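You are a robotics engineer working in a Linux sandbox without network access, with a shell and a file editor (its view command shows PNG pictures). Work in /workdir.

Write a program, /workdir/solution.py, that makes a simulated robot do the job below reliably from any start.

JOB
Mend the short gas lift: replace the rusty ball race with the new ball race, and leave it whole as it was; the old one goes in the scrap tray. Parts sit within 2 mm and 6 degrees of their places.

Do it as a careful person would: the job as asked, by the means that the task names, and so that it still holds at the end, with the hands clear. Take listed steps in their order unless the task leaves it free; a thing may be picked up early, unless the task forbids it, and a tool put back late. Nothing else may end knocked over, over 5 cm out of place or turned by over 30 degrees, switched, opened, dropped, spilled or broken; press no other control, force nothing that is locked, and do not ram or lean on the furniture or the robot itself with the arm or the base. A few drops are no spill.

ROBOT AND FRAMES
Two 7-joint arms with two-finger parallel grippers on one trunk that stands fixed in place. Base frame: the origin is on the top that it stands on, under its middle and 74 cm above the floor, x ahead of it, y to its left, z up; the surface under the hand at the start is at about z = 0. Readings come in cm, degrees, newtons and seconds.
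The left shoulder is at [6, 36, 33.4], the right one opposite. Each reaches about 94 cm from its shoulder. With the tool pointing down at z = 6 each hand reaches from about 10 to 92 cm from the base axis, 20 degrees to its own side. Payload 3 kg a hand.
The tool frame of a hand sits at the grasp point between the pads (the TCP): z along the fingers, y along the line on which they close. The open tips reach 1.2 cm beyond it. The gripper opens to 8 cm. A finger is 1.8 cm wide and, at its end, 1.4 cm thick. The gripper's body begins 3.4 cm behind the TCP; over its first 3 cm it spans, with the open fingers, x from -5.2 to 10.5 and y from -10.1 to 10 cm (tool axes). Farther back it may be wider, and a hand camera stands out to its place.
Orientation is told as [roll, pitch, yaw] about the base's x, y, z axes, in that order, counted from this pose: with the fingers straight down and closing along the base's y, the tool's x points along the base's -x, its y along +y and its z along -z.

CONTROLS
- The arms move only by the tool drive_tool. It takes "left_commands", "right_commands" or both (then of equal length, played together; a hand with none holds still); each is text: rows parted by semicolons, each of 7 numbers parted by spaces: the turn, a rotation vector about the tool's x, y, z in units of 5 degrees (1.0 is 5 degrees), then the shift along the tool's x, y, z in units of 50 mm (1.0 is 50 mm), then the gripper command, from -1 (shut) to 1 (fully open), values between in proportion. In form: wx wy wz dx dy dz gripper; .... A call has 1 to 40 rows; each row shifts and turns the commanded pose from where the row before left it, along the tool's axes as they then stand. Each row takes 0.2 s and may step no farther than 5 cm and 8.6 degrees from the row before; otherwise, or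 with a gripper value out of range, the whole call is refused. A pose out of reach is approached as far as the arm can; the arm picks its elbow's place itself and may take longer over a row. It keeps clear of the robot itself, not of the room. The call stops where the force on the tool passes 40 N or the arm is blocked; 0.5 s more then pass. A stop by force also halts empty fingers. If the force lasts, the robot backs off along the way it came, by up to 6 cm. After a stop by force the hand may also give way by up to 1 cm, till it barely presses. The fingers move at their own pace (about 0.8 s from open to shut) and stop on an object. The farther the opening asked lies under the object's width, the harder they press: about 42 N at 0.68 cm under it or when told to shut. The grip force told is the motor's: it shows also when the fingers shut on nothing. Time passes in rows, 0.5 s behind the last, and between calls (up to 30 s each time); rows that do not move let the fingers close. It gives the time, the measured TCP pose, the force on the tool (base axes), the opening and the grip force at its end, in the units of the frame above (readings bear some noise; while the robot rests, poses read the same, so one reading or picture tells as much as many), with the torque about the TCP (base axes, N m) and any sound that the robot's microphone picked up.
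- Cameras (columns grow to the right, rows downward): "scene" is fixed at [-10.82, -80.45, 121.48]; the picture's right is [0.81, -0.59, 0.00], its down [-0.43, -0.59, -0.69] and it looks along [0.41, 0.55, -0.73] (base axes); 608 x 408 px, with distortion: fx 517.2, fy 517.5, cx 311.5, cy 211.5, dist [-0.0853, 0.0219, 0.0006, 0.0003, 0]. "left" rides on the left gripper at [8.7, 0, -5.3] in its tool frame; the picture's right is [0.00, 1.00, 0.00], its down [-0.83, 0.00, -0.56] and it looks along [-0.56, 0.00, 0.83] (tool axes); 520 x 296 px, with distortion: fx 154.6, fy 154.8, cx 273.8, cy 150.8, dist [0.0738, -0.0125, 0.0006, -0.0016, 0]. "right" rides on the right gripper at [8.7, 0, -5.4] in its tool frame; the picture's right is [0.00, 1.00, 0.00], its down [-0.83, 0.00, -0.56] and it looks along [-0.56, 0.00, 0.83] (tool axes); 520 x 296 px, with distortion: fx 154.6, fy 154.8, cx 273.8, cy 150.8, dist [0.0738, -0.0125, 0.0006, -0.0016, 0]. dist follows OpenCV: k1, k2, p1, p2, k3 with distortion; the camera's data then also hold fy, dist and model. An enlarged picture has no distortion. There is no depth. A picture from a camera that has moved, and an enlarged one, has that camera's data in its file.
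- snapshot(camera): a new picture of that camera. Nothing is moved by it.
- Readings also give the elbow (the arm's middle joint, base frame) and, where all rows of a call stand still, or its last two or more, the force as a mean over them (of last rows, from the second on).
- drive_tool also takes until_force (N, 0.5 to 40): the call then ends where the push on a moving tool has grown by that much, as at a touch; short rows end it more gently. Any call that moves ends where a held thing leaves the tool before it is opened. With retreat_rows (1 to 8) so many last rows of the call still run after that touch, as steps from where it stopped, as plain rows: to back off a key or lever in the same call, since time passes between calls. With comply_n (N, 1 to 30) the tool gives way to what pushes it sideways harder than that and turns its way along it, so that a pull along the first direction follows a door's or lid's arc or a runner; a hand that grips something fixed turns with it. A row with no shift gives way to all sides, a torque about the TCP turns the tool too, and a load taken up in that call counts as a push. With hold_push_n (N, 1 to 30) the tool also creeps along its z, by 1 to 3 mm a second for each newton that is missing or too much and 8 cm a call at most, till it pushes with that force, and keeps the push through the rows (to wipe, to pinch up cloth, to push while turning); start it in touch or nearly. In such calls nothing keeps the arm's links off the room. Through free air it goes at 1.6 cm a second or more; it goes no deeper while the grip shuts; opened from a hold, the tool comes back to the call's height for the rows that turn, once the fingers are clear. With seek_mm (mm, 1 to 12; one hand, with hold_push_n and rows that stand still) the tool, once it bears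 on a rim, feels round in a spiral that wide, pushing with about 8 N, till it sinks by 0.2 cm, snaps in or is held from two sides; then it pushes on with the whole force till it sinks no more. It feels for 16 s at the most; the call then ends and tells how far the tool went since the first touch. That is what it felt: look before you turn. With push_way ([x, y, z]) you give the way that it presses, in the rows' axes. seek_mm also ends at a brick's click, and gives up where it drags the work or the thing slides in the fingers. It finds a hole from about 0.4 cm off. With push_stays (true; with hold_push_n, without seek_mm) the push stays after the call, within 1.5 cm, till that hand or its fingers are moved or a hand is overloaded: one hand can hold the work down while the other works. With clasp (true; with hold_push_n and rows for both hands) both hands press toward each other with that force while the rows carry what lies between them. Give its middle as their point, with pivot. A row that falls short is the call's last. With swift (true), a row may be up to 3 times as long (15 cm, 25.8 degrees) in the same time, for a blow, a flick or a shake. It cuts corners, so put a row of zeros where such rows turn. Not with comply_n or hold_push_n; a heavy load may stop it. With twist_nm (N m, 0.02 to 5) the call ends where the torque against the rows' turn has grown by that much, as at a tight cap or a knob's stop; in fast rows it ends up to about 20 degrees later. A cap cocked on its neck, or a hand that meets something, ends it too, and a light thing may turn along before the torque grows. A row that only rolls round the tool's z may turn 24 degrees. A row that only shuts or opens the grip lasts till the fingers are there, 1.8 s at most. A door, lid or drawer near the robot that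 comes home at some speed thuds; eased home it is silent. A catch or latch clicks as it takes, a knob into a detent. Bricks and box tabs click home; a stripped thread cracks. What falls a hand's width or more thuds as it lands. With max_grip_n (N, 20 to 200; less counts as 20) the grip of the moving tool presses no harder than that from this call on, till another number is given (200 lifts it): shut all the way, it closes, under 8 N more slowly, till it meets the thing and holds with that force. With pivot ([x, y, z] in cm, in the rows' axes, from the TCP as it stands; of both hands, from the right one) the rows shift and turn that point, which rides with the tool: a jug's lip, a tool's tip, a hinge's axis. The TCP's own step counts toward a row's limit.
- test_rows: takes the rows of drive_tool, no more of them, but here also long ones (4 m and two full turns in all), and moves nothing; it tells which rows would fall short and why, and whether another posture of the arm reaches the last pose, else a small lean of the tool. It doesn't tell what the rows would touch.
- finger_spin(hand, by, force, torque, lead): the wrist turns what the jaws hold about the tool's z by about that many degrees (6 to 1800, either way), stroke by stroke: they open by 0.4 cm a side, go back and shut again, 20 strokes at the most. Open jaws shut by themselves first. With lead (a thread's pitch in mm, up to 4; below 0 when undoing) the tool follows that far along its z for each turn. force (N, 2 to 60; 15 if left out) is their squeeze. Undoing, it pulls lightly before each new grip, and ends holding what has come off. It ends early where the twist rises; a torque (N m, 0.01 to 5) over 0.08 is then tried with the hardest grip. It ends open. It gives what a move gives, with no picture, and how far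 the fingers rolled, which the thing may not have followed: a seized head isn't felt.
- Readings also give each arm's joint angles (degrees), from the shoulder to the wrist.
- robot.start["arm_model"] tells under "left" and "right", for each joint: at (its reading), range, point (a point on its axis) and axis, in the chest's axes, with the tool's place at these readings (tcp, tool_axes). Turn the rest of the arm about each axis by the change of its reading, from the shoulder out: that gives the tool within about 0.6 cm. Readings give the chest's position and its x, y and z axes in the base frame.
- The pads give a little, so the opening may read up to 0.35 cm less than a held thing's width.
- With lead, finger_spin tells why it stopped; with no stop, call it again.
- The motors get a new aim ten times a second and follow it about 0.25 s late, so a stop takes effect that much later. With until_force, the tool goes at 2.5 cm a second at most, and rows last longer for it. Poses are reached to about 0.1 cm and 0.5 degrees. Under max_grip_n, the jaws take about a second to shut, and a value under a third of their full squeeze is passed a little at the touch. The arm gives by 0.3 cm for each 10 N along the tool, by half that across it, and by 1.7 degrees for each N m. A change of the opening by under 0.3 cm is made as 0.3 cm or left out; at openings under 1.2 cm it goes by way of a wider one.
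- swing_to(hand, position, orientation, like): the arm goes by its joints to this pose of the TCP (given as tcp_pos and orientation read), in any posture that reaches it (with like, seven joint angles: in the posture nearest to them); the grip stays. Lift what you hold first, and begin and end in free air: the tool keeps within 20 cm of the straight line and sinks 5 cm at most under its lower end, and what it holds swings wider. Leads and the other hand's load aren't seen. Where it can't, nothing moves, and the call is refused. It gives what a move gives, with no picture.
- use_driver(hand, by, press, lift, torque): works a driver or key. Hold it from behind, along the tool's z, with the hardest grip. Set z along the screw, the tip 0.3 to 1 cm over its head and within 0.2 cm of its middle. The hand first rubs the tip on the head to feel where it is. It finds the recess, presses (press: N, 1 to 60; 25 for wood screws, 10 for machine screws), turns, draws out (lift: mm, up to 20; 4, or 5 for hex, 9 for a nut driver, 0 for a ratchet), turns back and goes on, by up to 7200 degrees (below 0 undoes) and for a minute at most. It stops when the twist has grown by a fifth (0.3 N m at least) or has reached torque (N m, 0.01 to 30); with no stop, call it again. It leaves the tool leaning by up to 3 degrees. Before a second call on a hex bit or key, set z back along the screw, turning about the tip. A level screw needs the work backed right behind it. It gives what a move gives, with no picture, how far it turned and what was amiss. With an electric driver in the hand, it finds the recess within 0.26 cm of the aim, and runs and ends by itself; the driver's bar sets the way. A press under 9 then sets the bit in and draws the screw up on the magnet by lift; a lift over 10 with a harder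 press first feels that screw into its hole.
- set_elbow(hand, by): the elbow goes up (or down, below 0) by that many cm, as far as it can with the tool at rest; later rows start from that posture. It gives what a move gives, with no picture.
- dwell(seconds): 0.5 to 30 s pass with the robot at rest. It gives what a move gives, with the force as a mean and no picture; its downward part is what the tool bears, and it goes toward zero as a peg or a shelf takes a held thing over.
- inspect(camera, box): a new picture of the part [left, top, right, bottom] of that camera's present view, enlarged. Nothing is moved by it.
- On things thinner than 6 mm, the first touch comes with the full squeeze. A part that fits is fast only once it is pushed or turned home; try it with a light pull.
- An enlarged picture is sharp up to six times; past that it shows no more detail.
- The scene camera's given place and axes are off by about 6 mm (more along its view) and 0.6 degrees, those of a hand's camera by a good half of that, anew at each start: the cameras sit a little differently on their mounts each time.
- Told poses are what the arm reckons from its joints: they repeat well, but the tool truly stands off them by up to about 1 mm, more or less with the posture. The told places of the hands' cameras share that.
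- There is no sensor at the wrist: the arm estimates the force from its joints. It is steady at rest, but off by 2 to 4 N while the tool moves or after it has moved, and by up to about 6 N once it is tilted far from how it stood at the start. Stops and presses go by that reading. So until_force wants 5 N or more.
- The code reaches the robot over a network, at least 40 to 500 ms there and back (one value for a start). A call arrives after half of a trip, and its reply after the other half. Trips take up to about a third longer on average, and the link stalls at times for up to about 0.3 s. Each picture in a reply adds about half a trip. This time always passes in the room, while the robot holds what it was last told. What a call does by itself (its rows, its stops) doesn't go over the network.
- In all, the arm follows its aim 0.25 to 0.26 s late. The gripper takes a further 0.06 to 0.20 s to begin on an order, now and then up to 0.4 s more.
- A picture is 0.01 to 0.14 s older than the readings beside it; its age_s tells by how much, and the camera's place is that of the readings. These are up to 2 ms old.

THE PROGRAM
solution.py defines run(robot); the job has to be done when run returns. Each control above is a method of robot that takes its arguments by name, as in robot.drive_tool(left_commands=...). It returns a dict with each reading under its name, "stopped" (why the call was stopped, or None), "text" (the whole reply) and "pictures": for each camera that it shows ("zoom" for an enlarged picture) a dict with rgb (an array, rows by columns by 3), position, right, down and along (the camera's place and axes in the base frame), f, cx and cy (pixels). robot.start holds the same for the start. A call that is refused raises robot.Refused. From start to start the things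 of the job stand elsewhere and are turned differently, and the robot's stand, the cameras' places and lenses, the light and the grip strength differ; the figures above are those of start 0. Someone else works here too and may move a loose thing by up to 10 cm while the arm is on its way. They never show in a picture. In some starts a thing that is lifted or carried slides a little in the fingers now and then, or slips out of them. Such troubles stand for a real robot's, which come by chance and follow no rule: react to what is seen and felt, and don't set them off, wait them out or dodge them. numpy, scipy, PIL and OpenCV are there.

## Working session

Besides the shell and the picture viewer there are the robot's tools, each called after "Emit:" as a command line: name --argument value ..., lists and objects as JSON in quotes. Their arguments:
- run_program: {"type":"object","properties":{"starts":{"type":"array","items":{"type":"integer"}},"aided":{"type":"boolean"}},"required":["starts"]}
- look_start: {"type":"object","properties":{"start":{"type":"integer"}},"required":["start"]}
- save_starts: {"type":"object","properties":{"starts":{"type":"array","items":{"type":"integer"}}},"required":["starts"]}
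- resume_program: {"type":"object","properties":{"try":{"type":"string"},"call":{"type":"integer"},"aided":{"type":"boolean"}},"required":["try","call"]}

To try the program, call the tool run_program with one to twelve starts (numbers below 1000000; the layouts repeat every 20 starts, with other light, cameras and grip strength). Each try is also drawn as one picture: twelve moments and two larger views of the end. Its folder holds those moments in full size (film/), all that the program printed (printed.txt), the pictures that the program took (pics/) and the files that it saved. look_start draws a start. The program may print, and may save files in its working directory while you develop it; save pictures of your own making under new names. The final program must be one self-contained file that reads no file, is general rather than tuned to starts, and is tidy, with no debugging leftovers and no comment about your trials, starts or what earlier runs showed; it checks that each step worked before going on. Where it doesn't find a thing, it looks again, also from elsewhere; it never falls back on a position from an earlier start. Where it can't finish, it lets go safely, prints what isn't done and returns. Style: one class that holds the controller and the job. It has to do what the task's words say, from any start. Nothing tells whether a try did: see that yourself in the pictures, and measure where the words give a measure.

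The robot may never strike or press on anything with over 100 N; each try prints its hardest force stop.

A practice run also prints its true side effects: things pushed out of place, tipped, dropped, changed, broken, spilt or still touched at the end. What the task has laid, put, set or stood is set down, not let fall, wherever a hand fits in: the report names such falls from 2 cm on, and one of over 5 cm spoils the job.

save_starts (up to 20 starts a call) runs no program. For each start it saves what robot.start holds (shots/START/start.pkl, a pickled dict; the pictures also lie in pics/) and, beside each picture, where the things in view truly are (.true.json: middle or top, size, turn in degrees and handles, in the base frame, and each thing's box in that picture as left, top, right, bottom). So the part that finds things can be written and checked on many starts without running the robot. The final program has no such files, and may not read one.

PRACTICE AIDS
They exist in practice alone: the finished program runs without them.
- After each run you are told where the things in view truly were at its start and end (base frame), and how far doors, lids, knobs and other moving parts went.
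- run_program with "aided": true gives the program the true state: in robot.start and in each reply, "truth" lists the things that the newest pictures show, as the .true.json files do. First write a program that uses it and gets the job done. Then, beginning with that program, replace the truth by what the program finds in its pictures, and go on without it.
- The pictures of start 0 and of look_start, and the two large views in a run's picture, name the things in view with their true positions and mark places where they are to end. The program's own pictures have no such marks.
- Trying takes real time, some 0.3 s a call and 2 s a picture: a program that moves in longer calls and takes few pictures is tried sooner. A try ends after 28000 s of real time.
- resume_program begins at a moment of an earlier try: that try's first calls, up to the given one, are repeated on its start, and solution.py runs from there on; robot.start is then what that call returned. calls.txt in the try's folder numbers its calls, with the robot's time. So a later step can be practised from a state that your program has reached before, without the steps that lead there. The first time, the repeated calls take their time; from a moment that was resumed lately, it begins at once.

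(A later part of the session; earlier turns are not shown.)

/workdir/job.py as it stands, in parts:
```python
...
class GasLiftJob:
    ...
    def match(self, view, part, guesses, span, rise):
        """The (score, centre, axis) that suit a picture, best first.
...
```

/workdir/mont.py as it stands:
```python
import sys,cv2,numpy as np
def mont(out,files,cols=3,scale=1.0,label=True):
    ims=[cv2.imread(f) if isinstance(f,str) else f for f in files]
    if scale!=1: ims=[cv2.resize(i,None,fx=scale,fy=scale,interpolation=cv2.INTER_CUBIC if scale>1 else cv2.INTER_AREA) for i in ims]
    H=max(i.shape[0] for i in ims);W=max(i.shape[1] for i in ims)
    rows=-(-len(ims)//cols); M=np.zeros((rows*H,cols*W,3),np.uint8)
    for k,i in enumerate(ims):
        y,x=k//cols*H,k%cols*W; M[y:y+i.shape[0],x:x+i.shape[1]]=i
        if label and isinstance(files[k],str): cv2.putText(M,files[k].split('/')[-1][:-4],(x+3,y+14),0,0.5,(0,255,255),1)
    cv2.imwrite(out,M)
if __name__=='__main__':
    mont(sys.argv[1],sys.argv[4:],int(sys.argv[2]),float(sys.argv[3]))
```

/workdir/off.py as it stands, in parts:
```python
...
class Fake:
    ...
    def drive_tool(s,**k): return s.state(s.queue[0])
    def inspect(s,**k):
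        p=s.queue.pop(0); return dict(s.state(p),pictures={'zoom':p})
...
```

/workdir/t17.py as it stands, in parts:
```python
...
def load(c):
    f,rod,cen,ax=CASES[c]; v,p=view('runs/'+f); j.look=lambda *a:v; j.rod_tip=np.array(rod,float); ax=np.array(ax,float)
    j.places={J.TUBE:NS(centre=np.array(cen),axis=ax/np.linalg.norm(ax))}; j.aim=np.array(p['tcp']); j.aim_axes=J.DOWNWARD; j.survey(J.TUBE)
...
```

```bash
cd /workdir && grep -v '^$' runs/046_start2019/printed.txt | tail -75 | cut -c1-175
```

```text
t=371.1 #249 drive [31.96, 1.43, 2.17] [-0.1, -0.1, 0.0] F [2.2, -0.8, 1.7] w 3.96 q 53 23 0 148 -1 10 54 {'until_force': 8} 
t=372.1 #250 drive [31.96, 1.42, 2.17] [-0.1, -0.1, 0.0] F [2.3, -1.0, 2.0] w 2.66 q 52 23 0 148 -1 10 54  
t=373.3 #251 drive [31.92, 1.45, 4.21] [-0.1, -0.1, 0.0] F [0.9, -0.2, -0.9] w 2.66 q 52 19 0 149 -1 12 54  
t=375.5 #252 drive [31.91, 1.55, 26.73] [-0.1, 0.0, 0.0] F [1.4, -0.1, -0.9] w 2.66 q 51 -15 2 146 1 50 52  
t=377.5 #253 swing [32.07, -21.92, 26.61] [-0.1, -0.1, -0.1] F [1.2, 0.7, 0.0] w 2.66 q 64 18 2 104 -1 58 66  
t=377.5   fit v068 end washer [ 32.13 -21.9   25.48] [-0.012  0.002  1.   ] merit 1.47 met 0.83 ERR [ 0.13  0.   -0.02] tilt 0
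t=379.4 #255 drive [32.08, -21.96, 24.45] [-0.1, -0.1, 0.0] F [2.0, 0.0, -0.5] w 2.66 q 64 20 2 105 -1 55 66  
t=382.2 #256 drive [32.08, -22.11, 23.03] [-0.4, -0.3, -0.1] F [1.1, 2.2, 16.1] w 2.64 q 64 21 2 106 -1 53 67 {'until_force': 6} TOUCH
t=383.5 #257 drive [32.09, -21.88, 22.88] [0.0, -0.2, 0.0] F [0.4, 3.7, 0.0] w 0.77 q 64 21 2 106 -1 53 67 {'until_force': 9} TOUCH
t=384.3 #258 drive [32.09, -21.88, 22.88] [0.0, -0.2, 0.0] F [1.6, 2.3, -0.4] w 0.77 q 64 21 2 106 -1 53 67   heard: thud
t=385.7 #259 drive [32.09, -21.89, 22.88] [0.0, -0.2, 0.0] F [1.5, -0.9, 0.3] w 0.77 q 64 21 2 106 -1 53 67 {'until_force': 12} TOUCH
t=386.6 #260 drive [32.09, -21.88, 22.88] [0.0, -0.2, 0.0] F [1.3, 2.9, 0.9] w 0.77 q 64 21 2 106 -1 53 67  
t=388.1 #261 drive [32.09, -21.89, 22.85] [0.0, -0.2, 0.0] F [1.1, 0.4, -0.1] w 0.77 q 64 21 2 106 -1 53 67 {'until_force': 15} TOUCH
t=388.9 #262 drive [32.09, -21.89, 22.85] [0.0, -0.2, 0.0] F [1.3, 2.9, 0.4] w 0.77 q 64 21 3 106 -1 53 67  
t=390.2 #263 drive [31.98, -22.01, 24.92] [-0.1, -0.3, 0.0] F [0.4, -0.7, 0.0] w 0.0 q 63 20 3 105 -1 56 67  stopped in row 3 (left hand): the held thing left the tool; the co
t=391.0 #264 drive [31.98, -22.01, 24.91] [0.0, -0.2, 0.0] F [0.4, -0.9, -0.1] w 0.0 q 63 20 3 105 -1 56 67  
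The end washer has slipped out of the fingers.
t=391.0 SWEEP
t=392.0 #265 drive [31.98, -22.01, 24.9] [0.0, -0.2, 0.0] F [0.3, -1.0, -0.1] w 1.41 q 63 20 3 105 -1 56 67  
t=393.0 #266 drive [31.97, -22.01, 26.5] [0.0, -0.2, 0.0] F [-0.5, -0.4, -1.5] w 1.41 q 63 18 3 104 -1 58 67  
t=393.9 #267 drive [31.97, -22.01, 26.54] [0.0, -0.2, 0.0] F [-0.4, -0.4, -1.4] w 1.41 q 63 18 3 104 -1 58 67  
t=394.7 #268 swing [32.11, -21.96, 26.54] [0.0, -0.2, 0.0] F [-0.9, -0.9, -0.7] w 1.41 q 63 18 3 104 -1 58 67  
t=395.6 #269 drive [32.11, -21.97, 26.54] [0.0, -0.2, 0.0] F [-0.9, -0.9, -0.7] w 1.41 q 63 18 3 104 -1 58 67  
t=398.5 #270 drive [32.13, -22.0, 22.06] [0.0, -0.2, 0.0] F [1.0, 0.5, 1.3] w 1.41 q 63 22 3 106 -2 52 67 {'until_force': 8} TOUCH
t=399.7 #271 drive [32.11, -21.97, 24.07] [0.0, -0.2, 0.0] F [1.2, 0.5, -1.2] w 1.41 q 63 20 3 105 -2 55 67  
t=400.7 #272 drive [32.1, -21.93, 26.53] [0.0, -0.2, 0.0] F [0.1, -0.3, -0.2] w 1.41 q 63 18 3 104 -2 58 67  
t=400.7   nofit v069 lower thrust washer score 0.22 met 0.13
t=400.7   nofit v069 upper thrust washer score 0.21 met 0.20
t=400.7   fit v069 outer tube [ 32.13 -21.92  15.47]  merit 1.16 met 0.72 ERR [ 0.13  0.08 -0.03] tilt 0
t=400.7   fit v069 nylon washer [ 32.02 -21.9   20.74]  merit 1.66 met 0.88 ERR [ 0.02 -0.    0.14] tilt 0
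t=400.7   nofit v070 end washer score 0.08 met -1.00
t=400.7   nofit v070 end washer score 0.13 met -1.00
t=402.9 #275 swing [29.98, -22.02, 26.53] [0.0, -0.3, 0.0] F [1.9, 0.1, 0.2] w 1.41 q 64 17 4 106 -2 57 69  
t=402.9   scan v071 end washer 0.18 [ 30.8 -34.8   1.1] [0. 0. 1.] 0.1s
t=402.9   nofit v072 end washer score 0.18 met 0.13
t=402.9   nofit v072 end washer score 0.18 met 0.17
t=405.2 #278 swing [27.02, -24.0, 26.52] [0.0, -0.3, 0.0] F [1.0, -0.4, 0.3] w 1.41 q 69 19 2 104 -1 58 71  
t=405.2   scan v073 end washer 0.21 [ 40.6 -25.9   1.1] [0. 0. 1.] 0.1s
t=405.2   nofit v074 end washer score 0.26 met 0.20
t=405.2   nofit v074 end washer score 0.28 met 0.19
t=407.9 #281 swing [44.07, -21.99, 26.48] [0.0, 0.0, 0.0] F [1.4, 1.5, 1.0] w 1.41 q 58 29 -1 88 1 63 56  
t=407.9   scan v075 end washer 0.27 [ 43.  -23.6   1.1] [0. 0. 1.] 0.1s
t=407.9   nofit v076 end washer score 0.21 met 0.23
t=407.9   nofit v076 end washer score 0.26 met 0.23
t=411.8 #284 swing [25.98, -6.0, 26.47] [-0.1, 0.0, 0.0] F [1.0, -0.7, 0.4] w 1.41 q 61 -9 3 140 1 49 64  
t=411.8   scan v077 end washer 0.24 [ 35.6 -25.5   1.1] [0. 0. 1.] 0.1s
t=411.8   nofit v078 end washer score 0.29 met 0.15
t=411.8   nofit v078 end washer score 0.35 met 0.18
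t=415.1 #287 swing [43.86, -2.04, 26.57] [0.0, 0.0, -0.1] F [1.4, -0.1, 0.3] w 1.41 q 50 2 -5 126 0 52 45  
t=415.1   scan v079 end washer 0.24 [ 38.2 -10.7   1.1] [0. 0. 1.] 0.1s
t=415.1   nofit v080 end washer score 0.20 met 0.15
t=415.1   nofit v080 end washer score 0.20 met 0.18
t=418.4 #290 swing [19.91, 2.97, 26.51] [-0.1, -0.1, 0.0] F [1.3, -1.4, 0.7] w 1.41 q 65 -29 2 158 1 51 66  
t=418.4   scan v081 end washer 0.34 [19.5  7.8  1.1] [0. 0. 1.] 0.1s
t=418.4   nofit v082 end washer score 0.34 met 0.24
t=418.4   nofit v082 end washer score 0.34 met 0.23
t=421.1 #293 swing [27.96, 11.94, 26.55] [-0.2, 0.2, -0.1] F [0.2, -2.5, 1.0] w 1.41 q 49 -36 -2 163 -1 53 48  
t=421.1   scan v083 end washer 0.3 [27.   7.9  1.1] [0. 0. 1.] 0.1s
t=421.1   nofit v084 end washer score 0.26 met 0.21
t=421.1   nofit v084 end washer score 0.26 met 0.21
t=423.9 #296 swing [43.98, 15.99, 26.52] [-0.1, 0.2, -0.1] F [1.2, 0.5, 0.5] w 1.41 q 28 -15 0 146 0 49 28  
t=423.9   scan v085 end washer 0.21 [44.6  8.   1.1] [0. 0. 1.] 0.1s
t=423.9   nofit v086 end washer score 0.25 met 0.24
t=423.9   nofit v086 end washer score 0.28 met 0.25
t=426.8 #299 swing [57.92, 11.99, 26.51] [0.0, 0.2, -0.1] F [0.2, 0.1, -0.3] w 1.41 q 26 8 -1 118 0 54 25  
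t=426.8   scan v087 end washer 0.0 [48.  -8.1  1.1] [0. 0. 1.] 0.0s
t=429.8 #301 swing [40.01, 37.93, 26.56] [0.0, 0.1, -0.1] F [1.6, -0.9, -1.0] w 1.41 q -3 -32 0 161 0 52 -3  
t=429.8   scan v088 end washer 0.0 [30.1 18.1  1.1] [0. 0. 1.] 0.0s
t=432.6 #303 swing [59.95, 37.99, 26.52] [0.0, 0.0, 0.0] F [0.7, -0.1, 0.6] w 1.41 q -3 3 0 125 0 52 -2  
t=432.6   scan v089 end washer 0.0 [50.1 18.1  1.1] [0. 0. 1.] 0.0s
Stopping: the end washer was not found.
Not done: put the lift together with the new race.
Not done: press the cap home.
Not done: check that the rusty race is still in the tray.
t=436.4 #305 drive [59.99, 37.98, 44.0] [0.0, 0.1, 0.0] F [1.0, 0.4, -1.5] w 1.41 q -2 -4 0 107 0 77 -2  
```

```bash
cd /workdir && python mont.py v/m.png 3 0.9 runs/046_start2019/v068.png runs/046_start2019/v069.png runs/046_start2019/v075.png runs/046_start2019/v076.png runs/046_start2019/v073.png runs/046_start2019/v063.png; python - <<'E'
import pickle
for n in (68,76):
    p=pickle.load(open('/workdir/runs/046_start2019/v%03d.pkl'%n,'rb'))
    print([t for t in p['truth'] if 'end w' in t['name']])
E
grep -v '^$' runs/046_start2019/printed.txt | grep -E "fit v0(0[5-9]|1[0-9]|2[0-9]|3[0-9]).*(cap|washer|tube|race)" | grep -v nofit | grep -E "\[ ?3[12]\.[0-9]* +-2[12]" | cut -c1-150
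```

```text
[{'name': 'end washer', 'centre': [32.0, -21.9, 25.5], 'size': [2.8, 2.8, 0.4], 'yaw': -90.0, 'tilt': 0, 'foot_top_z': [25.3, 25.7]}]
[{'name': 'end washer', 'centre': [42.8, -23.7, 2.2], 'size': [2.8, 2.8, 0.4], 'yaw': -10.0, 'tilt': 90, 'foot_top_z': [0.4, 4.0]}]
t=7.2   fit v006 retaining cap [ 32.4  -22.03  21.86]  merit 1.62 met 0.91 ERR [ 0.4  -0.03 -0.14] tilt 0
t=16.3   fit v011 outer tube [ 32.11 -21.93  15.45]  merit 1.04 met 0.63 ERR [ 0.11  0.07 -0.05] tilt 0
t=16.3   fit v011 retaining cap [ 32.16 -21.93  21.96]  merit 1.64 met 0.93 ERR [ 0.16  0.07 -0.04] tilt 0
t=27.1   fit v012 outer tube [ 32.13 -21.92  15.46]  merit 1.10 met 0.72 ERR [ 0.13  0.08 -0.04] tilt 0
t=27.1   fit v012 end washer [ 32.09 -21.92  21.01]  merit 1.36 met 0.85 ERR [0.09 0.08 0.01] tilt 0
t=44.2   fit v015 outer tube [ 32.14 -21.94  15.47]  merit 1.10 met 0.71 ERR [ 0.14  0.06 -0.03] tilt 0
t=44.2   fit v015 end washer [ 32.1  -21.94  21.01]  merit 1.37 met 0.83 ERR [0.1  0.06 0.01] tilt 0
t=78.8   fit v020 outer tube [ 32.12 -21.93  15.48]  merit 1.16 met 0.73 ERR [ 0.12  0.07 -0.02] tilt 0
t=78.8   fit v020 nylon washer [ 32.08 -21.95  20.74]  merit 1.60 met 0.84 ERR [0.08 0.05 0.14] tilt 0
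t=89.1   fit v021 outer tube [ 32.12 -21.93  15.45]  merit 1.47 met 0.83 ERR [ 0.12  0.07 -0.05] tilt 0
t=106.0   fit v024 outer tube [ 32.13 -21.92  15.45]  merit 1.42 met 0.78 ERR [ 0.13  0.08 -0.05] tilt 0
t=120.2   fit v025 upper thrust washer [ 32.21 -21.97  20.02]  merit 1.16 met 0.59 ERR [0.21 0.03 0.02] tilt 0
t=141.5   fit v028 upper thrust washer [ 32.13 -21.98  20.08]  merit 1.19 met 0.74 ERR [0.13 0.02 0.08] tilt 0
t=151.3   fit v029 rusty ball race [ 31.95 -21.9   19.88]  merit 1.13 met 0.72 ERR [-0.05  0.    0.18] tilt 0
t=168.3   fit v032 rusty ball race [ 31.96 -21.9   19.87]  merit 1.12 met 0.72 ERR [-0.04 -0.    0.17] tilt 0
t=177.8   fit v033 lower thrust washer [ 32.1  -21.97  19.31]  merit 1.20 met 0.74 ERR [0.1  0.03 0.01] tilt 0
t=201.0   fit v039 lower thrust washer [ 32.11 -21.98  19.25]  merit 1.22 met 0.77 ERR [ 0.11  0.02 -0.05] tilt 0
```

View /workdir/v/m.png

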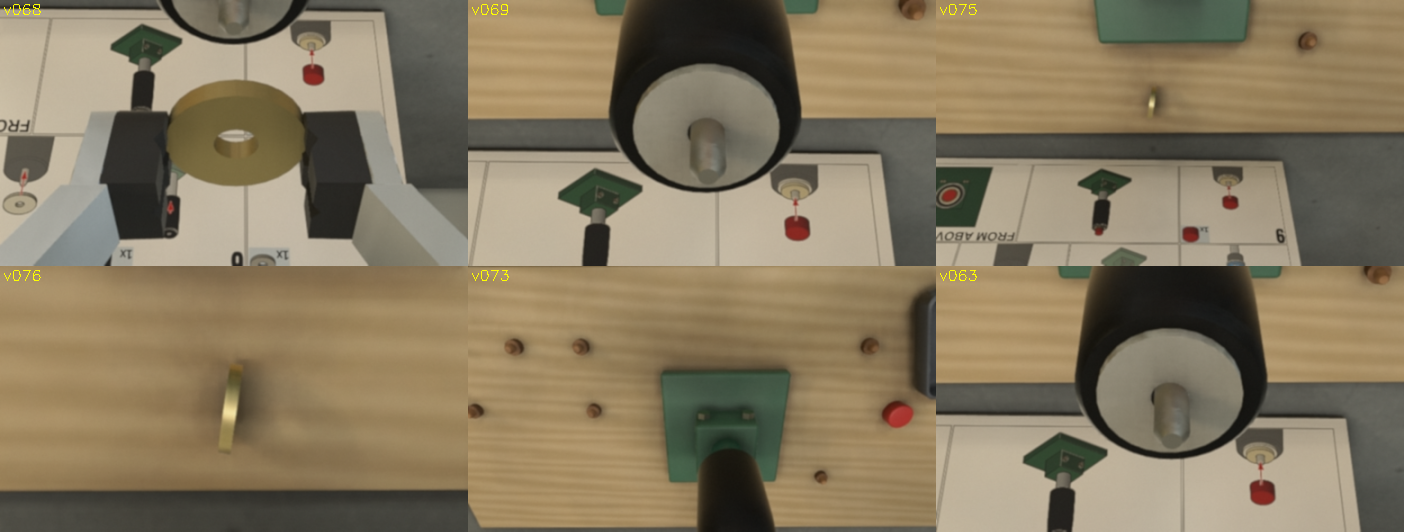

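```bash
cd /workdir && cat > st.py <<'E'
"""Threadings that needed more than one push."""
import glob,re,sys,collections
tot=collections.Counter(); out=[]
for d in sorted(glob.glob('runs/0[2-9][0-9]_*')):
    if d[5:8]<sys.argv[1]: continue
    try: L=[l for l in open(d+'/printed.txt').read().split('\n') if l]
    except OSError: continue
    for i,l in enumerate(L):
        m=re.search(r'fit v\d+ ([a-z ]+) \[ ?3[12]\.\d* +-[\d.]+ +(2[4-9]|3\d)\.\d* *\] \[',l)
        if not m: continue
        seq=[]
        for k in L[i+1:i+12]:
            if 'fit v' in k or 'swing' in k: break
            g=re.search(r"drive \[(.*?)\] \[(.*?)\] F \[(.*?)\] w ([\d.]+).*until_force': (\d+)",k)
            if g and g[5] in('6','9','12','15'): seq.append((g[5],g[1],g[3],g[4]))
        if seq: tot[m[1]]+=1
        if len(seq)>1: out.append((d[5:],m[1],l[l.index('ERR'):] if 'ERR' in l else '',seq))
print(tot)
for d,n,e,seq in out:
    print(d,n,e)
    for s in seq: print('     ',s[0],'|',s[1],'| F',s[2],'| w',s[3])
E
python st.py 028 | head -150
```

```text
Counter({'retaining cap': 107, 'new ball race': 70, 'outer tube': 70, 'upper thrust washer': 68, 'nylon washer': 62, 'end washer': 59})
031_start1 new ball race ERR [ 0.11  0.04 -0.05] tilt 0
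      6 | 31.99, -21.94, 21.39 | F 0.7, -0.8, 0.7 | w 2.38
      9 | 31.97, -21.98, 20.63 | F 0.8, -0.7, 8.1 | w 2.38
033_start100 new ball race ERR [ 0.03  0.03 -0.03] tilt 0
      6 | 31.89, -22.01, 23.25 | F -1.4, -0.1, 2.3 | w 2.39
      9 | 31.91, -22.02, 20.68 | F 2.8, 0.6, 6.5 | w 2.39
033_start103 outer tube ERR [0.18 0.01 0.99] tilt 1
      6 | 32.02, -21.97, 21.44 | F 1.9, -0.9, -1.6 | w 4.54
      9 | 32.02, -21.99, 21.44 | F 0.7, -0.9, -1.6 | w 4.54
      12 | 32.02, -21.99, 21.43 | F 0.9, -1.3, -2.3 | w 4.54
      15 | 32.02, -21.99, 21.43 | F 0.3, -1.5, -2.0 | w 4.54
033_start103 outer tube ERR [ 0.1  -0.05  0.96] tilt 2
      6 | 32.01, -21.96, 21.43 | F 1.0, -0.7, -2.1 | w 4.54
      9 | 32.01, -21.97, 21.41 | F 0.6, -0.2, -2.3 | w 4.54
      12 | 32.02, -21.98, 21.41 | F 1.0, 0.0, -2.2 | w 4.54
      15 | 32.02, -22.0, 21.4 | F 1.8, -0.7, -0.3 | w 4.54
033_start103 outer tube ERR [ 0.15 -0.06  0.94] tilt 1
      6 | 32.01, -21.99, 21.42 | F 0.9, -0.8, -0.4 | w 4.54
      9 | 32.01, -21.97, 21.41 | F 0.4, -0.6, -0.8 | w 4.54
      12 | 32.01, -21.99, 21.41 | F 0.2, -0.4, -1.7 | w 4.54
      15 | 32.01, -21.98, 21.41 | F 0.3, -0.2, -2.1 | w 4.54
034_start200 end washer ERR [ 0.04  0.05 -0.09] tilt 0
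      6 | 32.0, -22.05, 23.23 | F 1.5, -0.8, 1.7 | w 2.67
      9 | 31.96, -22.04, 21.99 | F 0.8, -0.4, 1.7 | w 2.67
034_start201 new ball race ERR [ 0.1  -0.04 -0.12] tilt 0
      6 | 31.96, -21.93, 22.71 | F 1.4, -3.4, -0.8 | w 2.38
      9 | 31.95, -21.93, 20.62 | F 0.5, -3.1, -1.4 | w 2.38
037_start250 new ball race ERR [ 0.08  0.05 -0.13] tilt 0
      6 | 31.93, -17.02, 22.99 | F -1.6, 0.9, 0.4 | w 2.38
      9 | 31.94, -17.04, 20.52 | F -0.8, 0.7, 3.2 | w 2.38
037_start251 new ball race ERR [ 0.02  0.01 -0.13] tilt 0
      6 | 31.96, -21.97, 21.68 | F 0.7, -0.5, 0.0 | w 2.38
      9 | 31.95, -21.93, 20.6 | F 0.9, -1.0, 7.1 | w 2.38
037_start253 new ball race ERR [ 0.   -0.06 -0.08] tilt 0
      6 | 31.98, -21.92, 21.42 | F -0.2, -0.3, -0.1 | w 2.38
      9 | 31.97, -21.94, 20.59 | F -0.6, -1.1, 8.3 | w 2.38
037_start255 retaining cap ERR [0.16 0.02 0.02] tilt 180
      6 | 32.05, -17.02, 23.85 | F 0.9, -0.5, 2.6 | w 2.3
      9 | 32.06, -17.05, 23.85 | F 0.5, -0.1, 2.0 | w 2.3
      12 | 32.07, -17.07, 23.85 | F 0.3, -0.5, 2.1 | w 2.3
      15 | 32.06, -17.07, 23.85 | F -0.1, -1.1, 1.5 | w 2.3
037_start255 retaining cap ERR [ 0.17 -0.03  0.02] tilt 180
      6 | 32.0, -17.03, 23.85 | F -0.9, 0.1, 1.6 | w 2.3
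      9 | 32.0, -17.04, 23.85 | F -0.9, 0.7, 1.4 | w 2.3
      12 | 32.01, -17.05, 23.85 | F 0.3, 0.5, 1.6 | w 2.3
      15 | 32.0, -17.06, 23.85 | F -0.5, -0.6, 1.4 | w 2.3
037_start255 retaining cap ERR [ 0.15 -0.03 -0.01] tilt 180
      6 | 31.98, -17.01, 23.83 | F -0.4, -0.3, 1.1 | w 2.3
      9 | 31.98, -17.03, 23.83 | F -0.5, -0.3, 2.2 | w 2.3
      12 | 31.99, -17.05, 23.83 | F -0.7, -0.4, 1.4 | w 2.3
      15 | 31.99, -17.05, 23.82 | F -0.5, 0.0, 1.5 | w 2.3
037_start255 retaining cap ERR [ 0.2  -0.01  0.03] tilt 180
      6 | 32.06, -17.04, 23.69 | F -1.1, -0.1, 0.9 | w 2.23
      9 | 32.07, -17.05, 23.69 | F -0.6, -0.1, 0.4 | w 2.23
      12 | 32.08, -17.06, 23.69 | F -0.3, -0.6, 0.7 | w 2.23
      15 | 32.08, -17.08, 23.69 | F -0.1, -0.8, 1.2 | w 2.23
037_start255 retaining cap ERR [ 0.19  0.01 -0.06] tilt 180
      6 | 32.14, -17.13, 23.7 | F -0.4, 0.1, 2.0 | w 2.23
      9 | 32.12, -17.11, 23.7 | F -0.2, 0.4, 1.2 | w 2.23
      12 | 32.13, -17.14, 23.7 | F -0.4, 0.0, 1.2 | w 2.23
      15 | 32.12, -17.14, 23.7 | F 0.1, -0.3, 1.2 | w 2.23
037_start255 retaining cap ERR [ 0.17 -0.04 -0.06] tilt 180
      6 | 32.08, -17.04, 23.69 | F 0.6, 0.5, 2.6 | w 2.23
      9 | 32.09, -17.07, 23.69 | F -0.2, -0.1, 2.6 | w 2.23
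      12 | 32.1, -17.08, 23.69 | F 0.4, 0.1, 2.0 | w 2.23
      15 | 32.09, -17.09, 23.69 | F 0.7, -0.3, 3.2 | w 2.23
037_start255 retaining cap ERR [ 0.14  0.05 -0.02] tilt 180
      6 | 32.05, -17.02, 23.82 | F -0.8, -0.1, 0.9 | w 2.3
      9 | 32.05, -17.03, 23.82 | F -0.7, 0.1, 1.4 | w 2.3
      12 | 32.07, -17.06, 23.82 | F -0.4, 0.1, 1.2 | w 2.3
      15 | 32.07, -17.09, 23.82 | F 0.1, 0.4, 1.6 | w 2.3
037_start255 retaining cap ERR [0.16 0.01 0.04] tilt 180
      6 | 32.07, -17.03, 23.82 | F -0.5, -0.7, 1.8 | w 2.3
      9 | 32.07, -17.05, 23.82 | F -0.5, -0.6, 1.7 | w 2.3
      12 | 32.07, -17.06, 23.82 | F -0.1, -0.7, 1.5 | w 2.3
      15 | 32.08, -17.02, 23.82 | F 0.2, -0.3, 1.0 | w 2.3
037_start255 retaining cap ERR [ 0.17  0.02 -0.  ] tilt 180
      6 | 32.06, -17.02, 23.83 | F 0.2, 0.9, 1.9 | w 2.3
      9 | 32.06, -17.04, 23.83 | F 0.2, 0.2, 1.6 | w 2.3
      12 | 32.07, -17.04, 23.83 | F -0.5, 0.3, 2.0 | w 2.3
      15 | 32.05, -17.01, 23.83 | F -0.7, -0.2, 1.5 | w 2.3
039_start250 new ball race ERR [ 0.11 -0.03 -0.19] tilt 0
      6 | 31.95, -16.95, 22.69 | F -0.2, -1.0, -0.1 | w 2.38
      9 | 31.95, -16.95, 20.56 | F -0.5, 0.3, 2.3 | w 2.38
041_start261 nylon washer ERR [ 0.11  0.05 -0.03] tilt 0
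      6 | 31.98, -21.98, 22.94 | F 1.6, -2.9, -0.9 | w 3.04
      9 | 31.97, -21.98, 21.8 | F 1.3, -0.8, 1.7 | w 3.04
041_start263 nylon washer ERR [-0.05 -0.03 -0.01] tilt 0
      6 | 32.04, -22.05, 23.24 | F -0.3, 0.2, 0.0 | w 3.25
      9 | 32.03, -22.06, 21.75 | F -0.4, -0.1, -0.7 | w 3.25
041_start263 retaining cap ERR [0.14 0.03 0.07] tilt 180
      6 | 32.01, -22.01, 23.78 | F 1.2, 0.0, 2.9 | w 2.27
      9 | 32.02, -22.03, 23.78 | F 0.6, -0.7, 2.5 | w 2.27
      12 | 32.03, -22.05, 23.78 | F 1.2, -0.6, 1.2 | w 2.27
      15 | 32.02, -22.05, 23.78 | F 1.2, -1.1, 0.6 | w 2.27
041_start263 retaining cap ERR [ 0.06  0.03 -0.01] tilt 180
      6 | 32.0, -22.02, 23.8 | F 0.9, -1.1, 1.6 | w 2.27
      9 | 32.0, -22.03, 23.8 | F 0.3, -1.1, 1.6 | w 2.27
      12 | 32.01, -22.06, 23.8 | F 0.3, -0.7, 1.1 | w 2.27
      15 | 32.01, -22.06, 23.8 | F -1.2, -1.2, 1.3 | w 2.27
041_start263 retaining cap ERR [0.07 0.01 0.  ] tilt 180
      6 | 31.98, -22.04, 23.81 | F -0.3, -0.9, 1.5 | w 2.27
      9 | 31.99, -22.06, 23.81 | F -0.9, -0.8, 2.5 | w 2.27
      12 | 32.0, -22.08, 23.81 | F -0.8, -0.8, 0.2 | w 2.27
      15 | 31.99, -22.08, 23.81 | F -1.5, -1.2, 0.3 | w 2.27
041_start263 retaining cap ERR [ 0.18 -0.    0.05] tilt 180
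      6 | 31.84, -21.95, 23.78 | F -0.3, 0.1, 1.3 | w 2.27
      9 | 31.86, -21.97, 23.78 | F 0.3, 0.4, 0.6 | w 2.27
      12 | 31.86, -21.99, 23.78 | F 0.4, 0.3, 0.7 | w 2.27
      15 | 31.85, -21.98, 23.78 | F 0.9, 0.1, 0.2 | w 2.27
041_start263 retaining cap ERR [0.19 0.01 0.01] tilt 180
      6 | 31.78, -21.95, 23.77 | F -1.1, 1.7, 2.1 | w 2.27
      9 | 31.79, -21.96, 23.77 | F 0.0, 1.0, 2.6 | w 2.27
      12 | 31.8, -22.0, 23.76 | F 0.3, -0.8, 1.8 | w 2.27
      15 | 31.81, -22.04, 23.74 | F -1.6, 0.0, 2.6 | w 2.27
041_start263 retaining cap ERR [ 0.14 -0.05 -0.07] tilt 180
      6 | 31.74, -21.99, 23.76 | F -0.4, -1.1, 1.6 | w 2.27
      9 | 31.75, -22.02, 23.76 | F -0.5, -0.4, 0.3 | w 2.27
      12 | 31.75, -22.03, 23.76 | F 0.0, -0.7, 0.3 | w 2.27
      15 | 31.77, -22.04, 23.75 | F -0.8, -0.3, 0.3 | w 2.27
041_start263 retaining cap ERR [0.18 0.01 0.04] tilt 180
      6 | 31.94, -21.97, 23.83 | F -0.2, -0.3, 1.6 | w 2.27
      9 | 31.95, -22.0, 23.83 | F 0.5, -0.2, 1.2 | w 2.27
      12 | 31.96, -22.02, 23.83 | F 1.7, -0.4, 1.8 | w 2.27
      15 | 31.95, -22.02, 23.82 | F 1.9, -0.6, 0.0 | w 2.24
041_start263 retaining cap ERR [ 0.11 -0.    0.  ] tilt 180
      6 | 31.89, -21.98, 23.83 | F -0.2, 0.2, 2.0 | w 2.24
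      9 | 31.9, -22.0, 23.83 | F -0.3, 0.8, 0.3 | w 2.24
      12 | 31.92, -22.03, 23.82 | F -0.3, 1.3, 1.8 | w 2.24
      15 | 31.91, -22.02, 23.82 | F -2.0, 1.2, 2.3 | w 2.24
041_start263 retaining cap ERR [0.19 0.02 0.01] tilt 180
      6 | 31.92, -22.03, 23.81 | F -0.7, -1.5, 1.0 | w 2.24
      9 | 31.93, -22.05, 23.81 | F 0.6, -1.3, 0.7 | w 2.24
      12 | 31.92, -22.06, 23.81 | F 0.3, -0.9, 0.6 | w 2.24
      15 | 31.91, -22.06, 23.8 | F 0.4, -0.9, -0.1 | w 2.24
041_start263 retaining cap ERR [ 0.16 -0.04  0.01] tilt 180
      6 | 31.98, -21.97, 23.79 | F -1.0, -1.2, 0.7 | w 2.24
      9 | 31.98, -21.98, 23.79 | F -0.2, -0.8, 0.6 | w 2.24
      12 | 31.99, -22.01, 23.79 | F 0.4, -0.9, -0.5 | w 2.24
      15 | 32.03, -22.04, 23.8 | F 1.0, -1.0, 0.8 | w 2.24
041_start263 retaining cap ERR [0.11 0.03 0.04] tilt 180
      6 | 31.97, -22.0, 23.79 | F 0.1, 0.7, 1.2 | w 2.24
      9 | 31.97, -22.0, 23.79 | F -0.4, 1.9, 0.6 | w 2.24
      12 | 31.98, -22.03, 23.79 | F -0.4, 1.6, 0.2 | w 2.24
      15 | 31.99, -22.05, 23.79 | F 0.2, 1.2, 0.3 | w 2.24
041_start263 retaining cap ERR [0.17 0.02 0.03] tilt 180
      6 | 31.93, -21.99, 23.79 | F 0.3, -1.1, 1.7 | w 2.24
      9 | 31.94, -22.01, 23.79 | F 1.0, -0.5, 2.6 | w 2.24
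      12 | 31.95, -22.03, 23.79 | F 0.4, -1.0, 1.5 | w 2.24Exception ignored on flushing sys.stdout:
BrokenPipeError: [Errno 32] Broken pipe
```

```bash
cd /workdir && python st.py 041 | awk '/^0[0-9][0-9]_/{skip=($0 ~ /tilt 180/)} !skip' | head -60; echo; cat > st2.py <<'E'
"""For every ring threading: the first push's end, and the hand's sideways drift."""
import glob,re,sys,collections,numpy as np
R=collections.defaultdict(list)
for d in sorted(glob.glob('runs/0[2-9][0-9]_*')):
    if d[5:8]<'028': continue
    try: L=[l for l in open(d+'/printed.txt').read().split('\n') if l]
    except OSError: continue
    for i,l in enumerate(L):
        m=re.search(r'fit v\d+ ([a-z ]+) \[ ?3[12]\.\d* +-[\d.]+ +(2[4-9]|3\d)\.\d* *\] \[',l)
        if not m or 'tilt 180' in l or i+2>=len(L): continue
        g=[re.search(r"drive \[(.*?)\] \[(.*?)\] F \[(.*?)\] w ([\d.]+)",k) for k in L[i+1:i+3]]
        if not all(g) or "'until_force': 6" not in L[i+2]: continue
        a,b=[np.array(eval(x[1])) for x in g]; F=np.array(eval(g[1][3]))
        R[m[1]].append((np.r_[b[:2]-a[:2],b[2],F[2]],d[5:]))
for n,r in R.items():
    A=np.array([x[0] for x in r]); print(n,len(A),'drift mean',A[:,:2].mean(0).round(3),'sd',A[:,:2].std(0).round(3),'z med %.2f'%np.median(A[:,2]),'Fz med %.1f max %.1f'%(np.median(A[:,3]),A[:,3].max()))
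    for x,d in r:
        if x[3]>11 and n!='outer tube' and n!='retaining cap': print('    ',d,x.round(2))
E
python st2.py
```

```text
Counter({'retaining cap': 70, 'new ball race': 33, 'upper thrust washer': 32, 'outer tube': 32, 'end washer': 30, 'nylon washer': 29})
041_start261 nylon washer ERR [ 0.11  0.05 -0.03] tilt 0
      6 | 31.98, -21.98, 22.94 | F 1.6, -2.9, -0.9 | w 3.04
      9 | 31.97, -21.98, 21.8 | F 1.3, -0.8, 1.7 | w 3.04
041_start263 nylon washer ERR [-0.05 -0.03 -0.01] tilt 0
      6 | 32.04, -22.05, 23.24 | F -0.3, 0.2, 0.0 | w 3.25
      9 | 32.03, -22.06, 21.75 | F -0.4, -0.1, -0.7 | w 3.25
041_start263 retaining cap ERR [ 0.11  0.03 -0.  ] tilt 179
      6 | 31.86, -21.97, 23.74 | F 0.5, -0.8, 3.1 | w 2.24
      9 | 31.86, -21.98, 23.73 | F 0.3, -0.6, 3.3 | w 2.24
      12 | 31.88, -21.99, 23.73 | F -0.2, -0.3, 3.2 | w 2.24
      15 | 31.9, -22.02, 23.73 | F 0.6, -0.5, 1.6 | w 2.24
041_start265 upper thrust washer ERR [ 0.01 -0.01 -0.1 ] tilt 0
      6 | 32.02, -17.04, 23.23 | F 2.9, 0.5, -0.6 | w 2.35
      9 | 32.0, -17.05, 21.08 | F 1.5, 0.1, 0.8 | w 2.38
041_start265 retaining cap ERR [ 0.05  0.03 -0.11] tilt 0
      6 | 32.11, -17.03, 23.3 | F 2.2, 1.1, -1.2 | w 2.33
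      9 | 32.11, -17.04, 22.76 | F 3.5, -0.1, 0.7 | w 2.33
042_start290 upper thrust washer ERR [ 0.11  0.02 -0.09] tilt 0
      6 | 31.95, -16.99, 22.98 | F 0.8, -2.2, -0.1 | w 2.22
      9 | 31.94, -16.99, 21.19 | F 1.8, -0.6, -0.2 | w 2.22
042_start290 retaining cap ERR [ 0.11  0.   -0.06] tilt 0
      6 | 31.98, -17.08, 23.3 | F 0.9, -1.6, -2.8 | w 2.33
      9 | 31.98, -17.03, 22.73 | F 0.6, -2.0, 1.4 | w 2.33
042_start297 nylon washer ERR [-0.02 -0.02 -0.08] tilt 0
      6 | 31.86, -22.07, 23.17 | F 1.8, 0.7, 1.0 | w 3.25
      9 | 31.88, -22.06, 21.64 | F 1.9, 1.2, 1.4 | w 3.25
043_start326 upper thrust washer ERR [ 0.17  0.03 -0.04] tilt 0
      6 | 32.07, -21.97, 22.54 | F 0.4, -1.0, 0.5 | w 2.34
      9 | 32.08, -21.95, 21.16 | F 1.2, 0.6, 6.7 | w 2.34
046_start2016 upper thrust washer ERR [ 0.19  0.01 -0.05] tilt 0
      6 | 31.94, -21.97, 21.69 | F 2.0, -0.9, 1.1 | w 2.33
      9 | 31.97, -21.99, 21.17 | F 0.8, 1.4, 7.9 | w 2.33
046_start2016 nylon washer ERR [ 0.06 -0.03  0.02] tilt 0
      6 | 31.99, -21.94, 22.89 | F 3.9, -0.4, 1.7 | w 3.28
      9 | 31.95, -21.97, 21.79 | F 0.8, 0.6, 9.3 | w 3.28
046_start2019 end washer ERR [ 0.13  0.   -0.02] tilt 0
      6 | 32.08, -22.11, 23.03 | F 1.1, 2.2, 16.1 | w 2.64
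      9 | 32.09, -21.88, 22.88 | F 0.4, 3.7, 0.0 | w 0.77
      12 | 32.09, -21.89, 22.88 | F 1.5, -0.9, 0.3 | w 0.77
      15 | 32.09, -21.89, 22.85 | F 1.1, 0.4, -0.1 | w 0.77

new ball race 68 drift mean [ 0.033 -0.04 ] sd [0.034 0.03 ] z med 20.64 Fz med 0.9 max 5.7
upper thrust washer 68 drift mean [ 0.021 -0.037] sd [0.029 0.032] z med 21.15 Fz med 1.1 max 5.2
outer tube 70 drift mean [ 0.011 -0.03 ] sd [0.039 0.034] z med 19.48 Fz med -1.0 max 2.1
nylon washer 60 drift mean [ 0.012 -0.026] sd [0.029 0.031] z med 21.70 Fz med 1.1 max 4.7
end washer 59 drift mean [ 0.01  -0.034] sd [0.031 0.04 ] z med 22.00 Fz med 1.1 max 16.1
     046_start2019 [ 0.   -0.15 23.03 16.1 ]
retaining cap 57 drift mean [ 0.025 -0.006] sd [0.03  0.031] z med 22.72 Fz med 1.4 max 4.0
```

```bash
cd /workdir && cat > st3.py <<'E'
import glob,re,collections
nat=collections.Counter(); runs=0
for d in sorted(glob.glob('runs/0[2-9][0-9]_*')):
    if d[5:8]<'026': continue
    try: T=open(d+'/printed.txt').read()
    except OSError: continue
    L=[l for l in T.split('\n') if l]; forced='FORCED DROP' in T
    stop=[l for l in L if l.startswith('Stopping') and 'practice' not in l]
    for i,l in enumerate(L):
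        m=re.match(r'The (.*) has slipped',l)
        if not m: continue
        f=any('FORCED' in k for k in L[max(0,i-8):i])
        if not f: nat[m[1]]+=1
        if 'cap' in m[1]:
            t=[re.search(r'tilt (\d+)',k) for k in L[i:] if ' fit v' in k and 'retaining cap' in k]
            at=[re.search(r'(drive|swing) (\[.*?\])',k) for k in L[max(0,i-2):i]]
            print(d[5:],'forced' if f else 'NATURAL',[a[2] for a in at if a][-1:],'tilt',[x[1] for x in t if x][:2],stop[:1])
print(nat)
E
python st3.py; cat stress3.py | head -30
```

```text
031_start6 NATURAL ['[25.5, -1.95, 26.67]'] tilt ['0', '0'] []
034_start200 forced ['[25.47, -2.47, 21.15]'] tilt ['0', '0'] []
034_start201 forced ['[25.48, -1.96, 12.23]'] tilt ['0', '0'] []
034_start207 forced ['[32.09, -16.94, 26.61]'] tilt ['0', '0'] []
037_start254 forced ['[31.09, -8.82, 26.64]'] tilt [] ['Stopping, as the hand cannot get to the nylon washer.']
037_start255 forced ['[31.64, -9.82, 26.58]'] tilt ['180', '180'] []
037_start255 forced ['[31.46, -12.45, 26.59]'] tilt ['0', '0'] []
039_start248 forced ['[33.14, -14.1, 26.62]'] tilt ['0', '0'] []
039_start248 forced ['[29.44, -16.04, 26.73]'] tilt ['0', '0'] []
039_start254 forced ['[30.39, -6.82, 26.65]'] tilt [] ['Stopping, as the hand cannot get to the end washer.']
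039_start256 NATURAL ['[25.5, -2.55, 8.81]'] tilt [] ['Stopping, as the hand cannot get to the rusty ball race.']
041_start260 forced ['[30.03, -16.42, 26.77]'] tilt ['0', '0'] []
041_start263 forced ['[30.26, -16.46, 26.71]'] tilt ['0', '0'] ['Stopping, as the lift could not be put together.']
041_start263 forced ['[30.27, -16.07, 26.67]'] tilt ['180', '180'] ['Stopping, as the lift could not be put together.']
042_start293 NATURAL ['[25.49, -2.04, 7.13]'] tilt ['0', '0'] []
044_start1006 NATURAL [] tilt [] []
045_start424243 NATURAL [] tilt [] []
Counter({'outer tube': 25, 'end washer': 9, 'rusty ball race': 7, 'retaining cap': 5, 'upper thrust washer': 5, 'nylon washer': 3})


# ---- forced drops of rings near the lift and over the tray, to practise recovery (never part of the final program) ----
MAX_DROPS = 4; CHANCE = 0.45
class Near(Debug):
    drops = 0
    def call(self, control, **k):
        if not hasattr(self, 'rng'): self.rng = np.random.default_rng(int(self.robot.start['pictures']['scene']['rgb'].sum()))
        if self.held and self.held is not TUBE and (self.scrapped or self.held is OLD_RACE) and self.drops < MAX_DROPS and control == 'swing_to' and self.readings['left_grip_width'] > 1 and self.rng.random() < CHANCE:
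            goal = np.array(k['position']); here = self.aim
            far = max((goal, here), key=lambda p: np.linalg.norm((p - self.rod_tip)[:2]))
            out = (far - self.rod_tip) * [1, 1, 0]
            if np.linalg.norm(out) > 10 and np.allclose(self.aim_axes, DOWNWARD, atol=0.05) and here[2] < 30:
                at = np.r_[self.rod_tip[:2], here[2]] + out / np.linalg.norm(out) * self.rng.uniform(2.5, 9)
                self.drops += 1; held = self.held; self.held = None
                self.move(at, speed=12); self.set_opening(self.width(held) + 0.8); self.log('FORCED DROP', held.name, self.readings['left_tcp_pos'])
                self.set_opening(0); self.held = held
                return dict(stopped='the held thing left the tool')
        return super().call(control, **k)
def run(robot):
    try:
        Near(robot).run()
    except Exception:
        import traceback; print(traceback.format_exc())
    print('\n' * 2600)
```

```bash
cd /workdir && awk '$2>=377 && $2<=385' runs/046_start2019/calls.txt; cat > solution.py <<'E'
import numpy as np, cv2
def show(tag, r):
    print(tag, r['time'], r['left_tcp_pos'], r['left_orientation'], 'F', r['left_wrist_force'], 'M', r['left_moment'], 'w', r['left_grip_width'], r.get('stopped'))
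    print('   ', [(t['name'], t['centre'], t['tilt']) for t in r.get('truth') or [] if 'end w' in t['name']])
def look(robot, tag):
    r = robot.inspect(camera='left', box=[214, 110, 334, 230]); show(tag, r)
    cv2.imwrite('j_%s.png' % tag, r['pictures']['zoom']['rgb'][:, :, ::-1])
def run(robot):
    show('start', robot.start); look(robot, 'jam')
    show('up', robot.drive_tool(left_commands=';'.join(['0 0 0 0 0 -0.1333 -1'] * 3)))
    show('up', robot.drive_tool(left_commands='0 0 0 0 0 -0.3 -1')); look(robot, 'lifted')
E
```

```text
253 377.5 s swing_to
254 377.7 s inspect
255 379.4 s drive_tool
256 382.2 s drive_tool
257 383.5 s drive_tool
258 384.3 s drive_tool
```

Emit:
resume_program --try "046_start2019" --call 256 --aided true

```text
start 2019: the program crashed; ended at 382 s after 1 calls; force stops 0; side effects: lift washer3 is still touched; lift washer3 does not stay where it was left; picture: runs/047_start2019/film.png
truly, at the start (base frame, cm): new ball race middle [24.0, -9.0, 2.0], turned -90.0 degrees; outer tube middle [32.0, -22.0, 15.5], turned -90.0 degrees; nylon washer middle [32.0, -22.0, 20.6], turned -90.0 degrees; end washer middle [32.0, -22.0, 21.0], turned -90.0 degrees; retaining cap middle [32.0, -22.0, 22.0], turned -90.0 degrees; lift scrap top [22.2, 0.7, 1.3], turned 111.0 degrees
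truly, at the end (base frame, cm): outer tube middle [32.0, -22.0, 15.5], turned -98.0 degrees; nylon washer middle [32.0, -21.9, 20.6], turned -71.0 degrees; end washer middle [32.1, -22.1, 22.6], turned -87.0 degrees; clamped gas spring middle [32.0, -21.9, 11.6], turned -90.0 degrees; gas lift kit board middle [32.0, -22.0, 1.3], turned -90.0 degrees; gas lift leaflet middle [58.6, -31.4, 13.3], turned -91.0 degrees
start 382.2 [32.1, -22.11, 23.03] [-0.4, -0.3, -0.1] F [1.1, 2.2, 16.1] M [0.25, 0.24, 0.06] w 2.64 stopped in row 10 (left hand): the force on the tool changed by as much as was asked; the commanded pose now lies on the row's line, as far along as the tool got
    [('end washer', [32.1, -22.2, 22.6], 19)]
Traceback (most recent call last):
  File "solution.py", line 9, in run
    show('start', robot.start); look(robot, 'jam')
                                ~~~~^^^^^^^^^^^^^^
  File "solution.py", line 6, in look
    r = robot.inspect(camera='left', box=[214, 110, 334, 230]); show(tag, r)
                                                                ~~~~^^^^^^^^
  File "solution.py", line 3, in show
    print(tag, r['time'], r['left_tcp_pos'], r['left_orientation'], 'F', r['left_wrist_force'], 'M', r['left_moment'], 'w', r['left_grip_width'], r.get('stopped'))
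               ~^^^^^^^^
KeyError: 'time'
```

```bash
cd /workdir && cp solution.py probe_jam.py && cp job.py solution.py && ls -d runs/047* && ls runs/047*
```

```text
runs/047_start2019
calls.txt
film
film.png
pics
printed.txt
solution.py
```

```bash
cd /workdir && md5sum job.py solution.py && cat > probe_jam.py <<'E'
import numpy as np, cv2
def show(tag, r):
    print(tag, *[r.get(k) for k in ('time', 'left_tcp_pos', 'left_orientation', 'left_wrist_force', 'left_grip_width', 'stopped')])
    print('   ', [(t['name'], t['centre'], t['tilt']) for t in r.get('truth') or [] if 'end w' in t['name']])
def look(robot, tag):
    r = robot.inspect(camera='left', box=[214, 110, 334, 230]); show(tag, r)
    cv2.imwrite('j_%s.png' % tag, r['pictures']['zoom']['rgb'][:, :, ::-1])
def run(robot):
    show('start', robot.start); look(robot, 'jam')
    show('up', robot.drive_tool(left_commands=';'.join(['0 0 0 0 0 -0.1333 -1'] * 3)))
    show('up', robot.drive_tool(left_commands='0 0 0 0 0 -0.3 -1')); look(robot, 'lifted')
E
cp probe_jam.py solution.py
```

```text
4069d5ec09d5321c07fda8760107edf6  job.py
4069d5ec09d5321c07fda8760107edf6  solution.py
```

Emit:
resume_program --try "046_start2019" --call 256 --aided true

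```text
start 2019: the program ran to its end; ended at 385 s after 4 calls; force stops 0; side effects: lift washer3 is still touched; picture: runs/048_start2019/film.png
truly, at the start (base frame, cm): new ball race middle [24.0, -9.0, 2.0], turned -90.0 degrees; outer tube middle [32.0, -22.0, 15.5], turned -90.0 degrees; nylon washer middle [32.0, -22.0, 20.6], turned -90.0 degrees; end washer middle [32.0, -22.0, 21.0], turned -90.0 degrees; retaining cap middle [32.0, -22.0, 22.0], turned -90.0 degrees; lift scrap top [22.2, 0.7, 1.3], turned 111.0 degrees
truly, at the end (base frame, cm): outer tube middle [32.0, -22.0, 15.5], turned -98.0 degrees; nylon washer middle [32.0, -21.9, 20.6], turned -71.0 degrees; end washer middle [32.0, -22.0, 25.1], turned -87.0 degrees; retaining cap middle [30.4, -4.5, 1.7], turned -90.0 degrees; rusty ball race middle [22.5, 0.8, 1.6], turned -90.0 degrees; lift scrap top [22.2, 0.7, 1.3], turned 111.0 degrees; clamped gas spring middle [32.0, -21.9, 11.6], turned -90.0 degrees; gas lift kit board middle [32.0, -22.0, 1.3], turned -90.0 degrees; gas lift leaflet middle [58.6, -31.4, 13.3], turned -91.0 degrees; scrap tray middle [22.2, 0.7, 2.2], turned 111.0 degrees
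start 382.2 [32.1, -22.11, 23.03] [-0.4, -0.3, -0.1] [1.1, 2.2, 16.1] 2.64 stopped in row 10 (left hand): the force on the tool changed by as much as was asked; the commanded pose now lies on the row's line, as far along as the tool got
    [('end washer', [32.1, -22.2, 22.6], 19)]
jam None None None None None None
    [('end washer', [32.1, -22.1, 22.6], 19)]
up 383.6 [32.06, -21.98, 24.01] [0.0, -0.1, 0.0] [0.9, 0.4, -1.5] 2.62 None
    [('end washer', [32.0, -22.0, 23.6], 19)]
up 384.4 [32.06, -21.95, 25.52] [0.0, -0.1, 0.0] [1.5, -0.6, -1.3] 2.62 None
    [('end washer', [32.0, -22.0, 25.1], 19)]
lifted None None None None None None
    [('end washer', [32.0, -22.0, 25.1], 19)]
```

```bash
cd /workdir && cp job.py solution.py && d=$(ls -d runs/04[89]* | tail -1) && echo $d && python mont.py v/m.png 2 1.0 $d/j_jam.png $d/j_lifted.png
```

```text
runs/048_start2019
```

View /workdir/v/m.png

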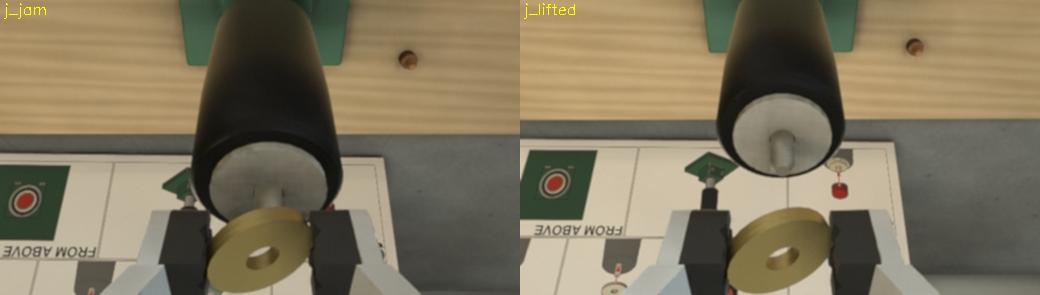

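Emit:
save_starts --starts '[2019]'

```text
shots/2019: start.pkl, pics/000_scene.true.json, pics/000_right.true.json, pics/000_left.true.json
```

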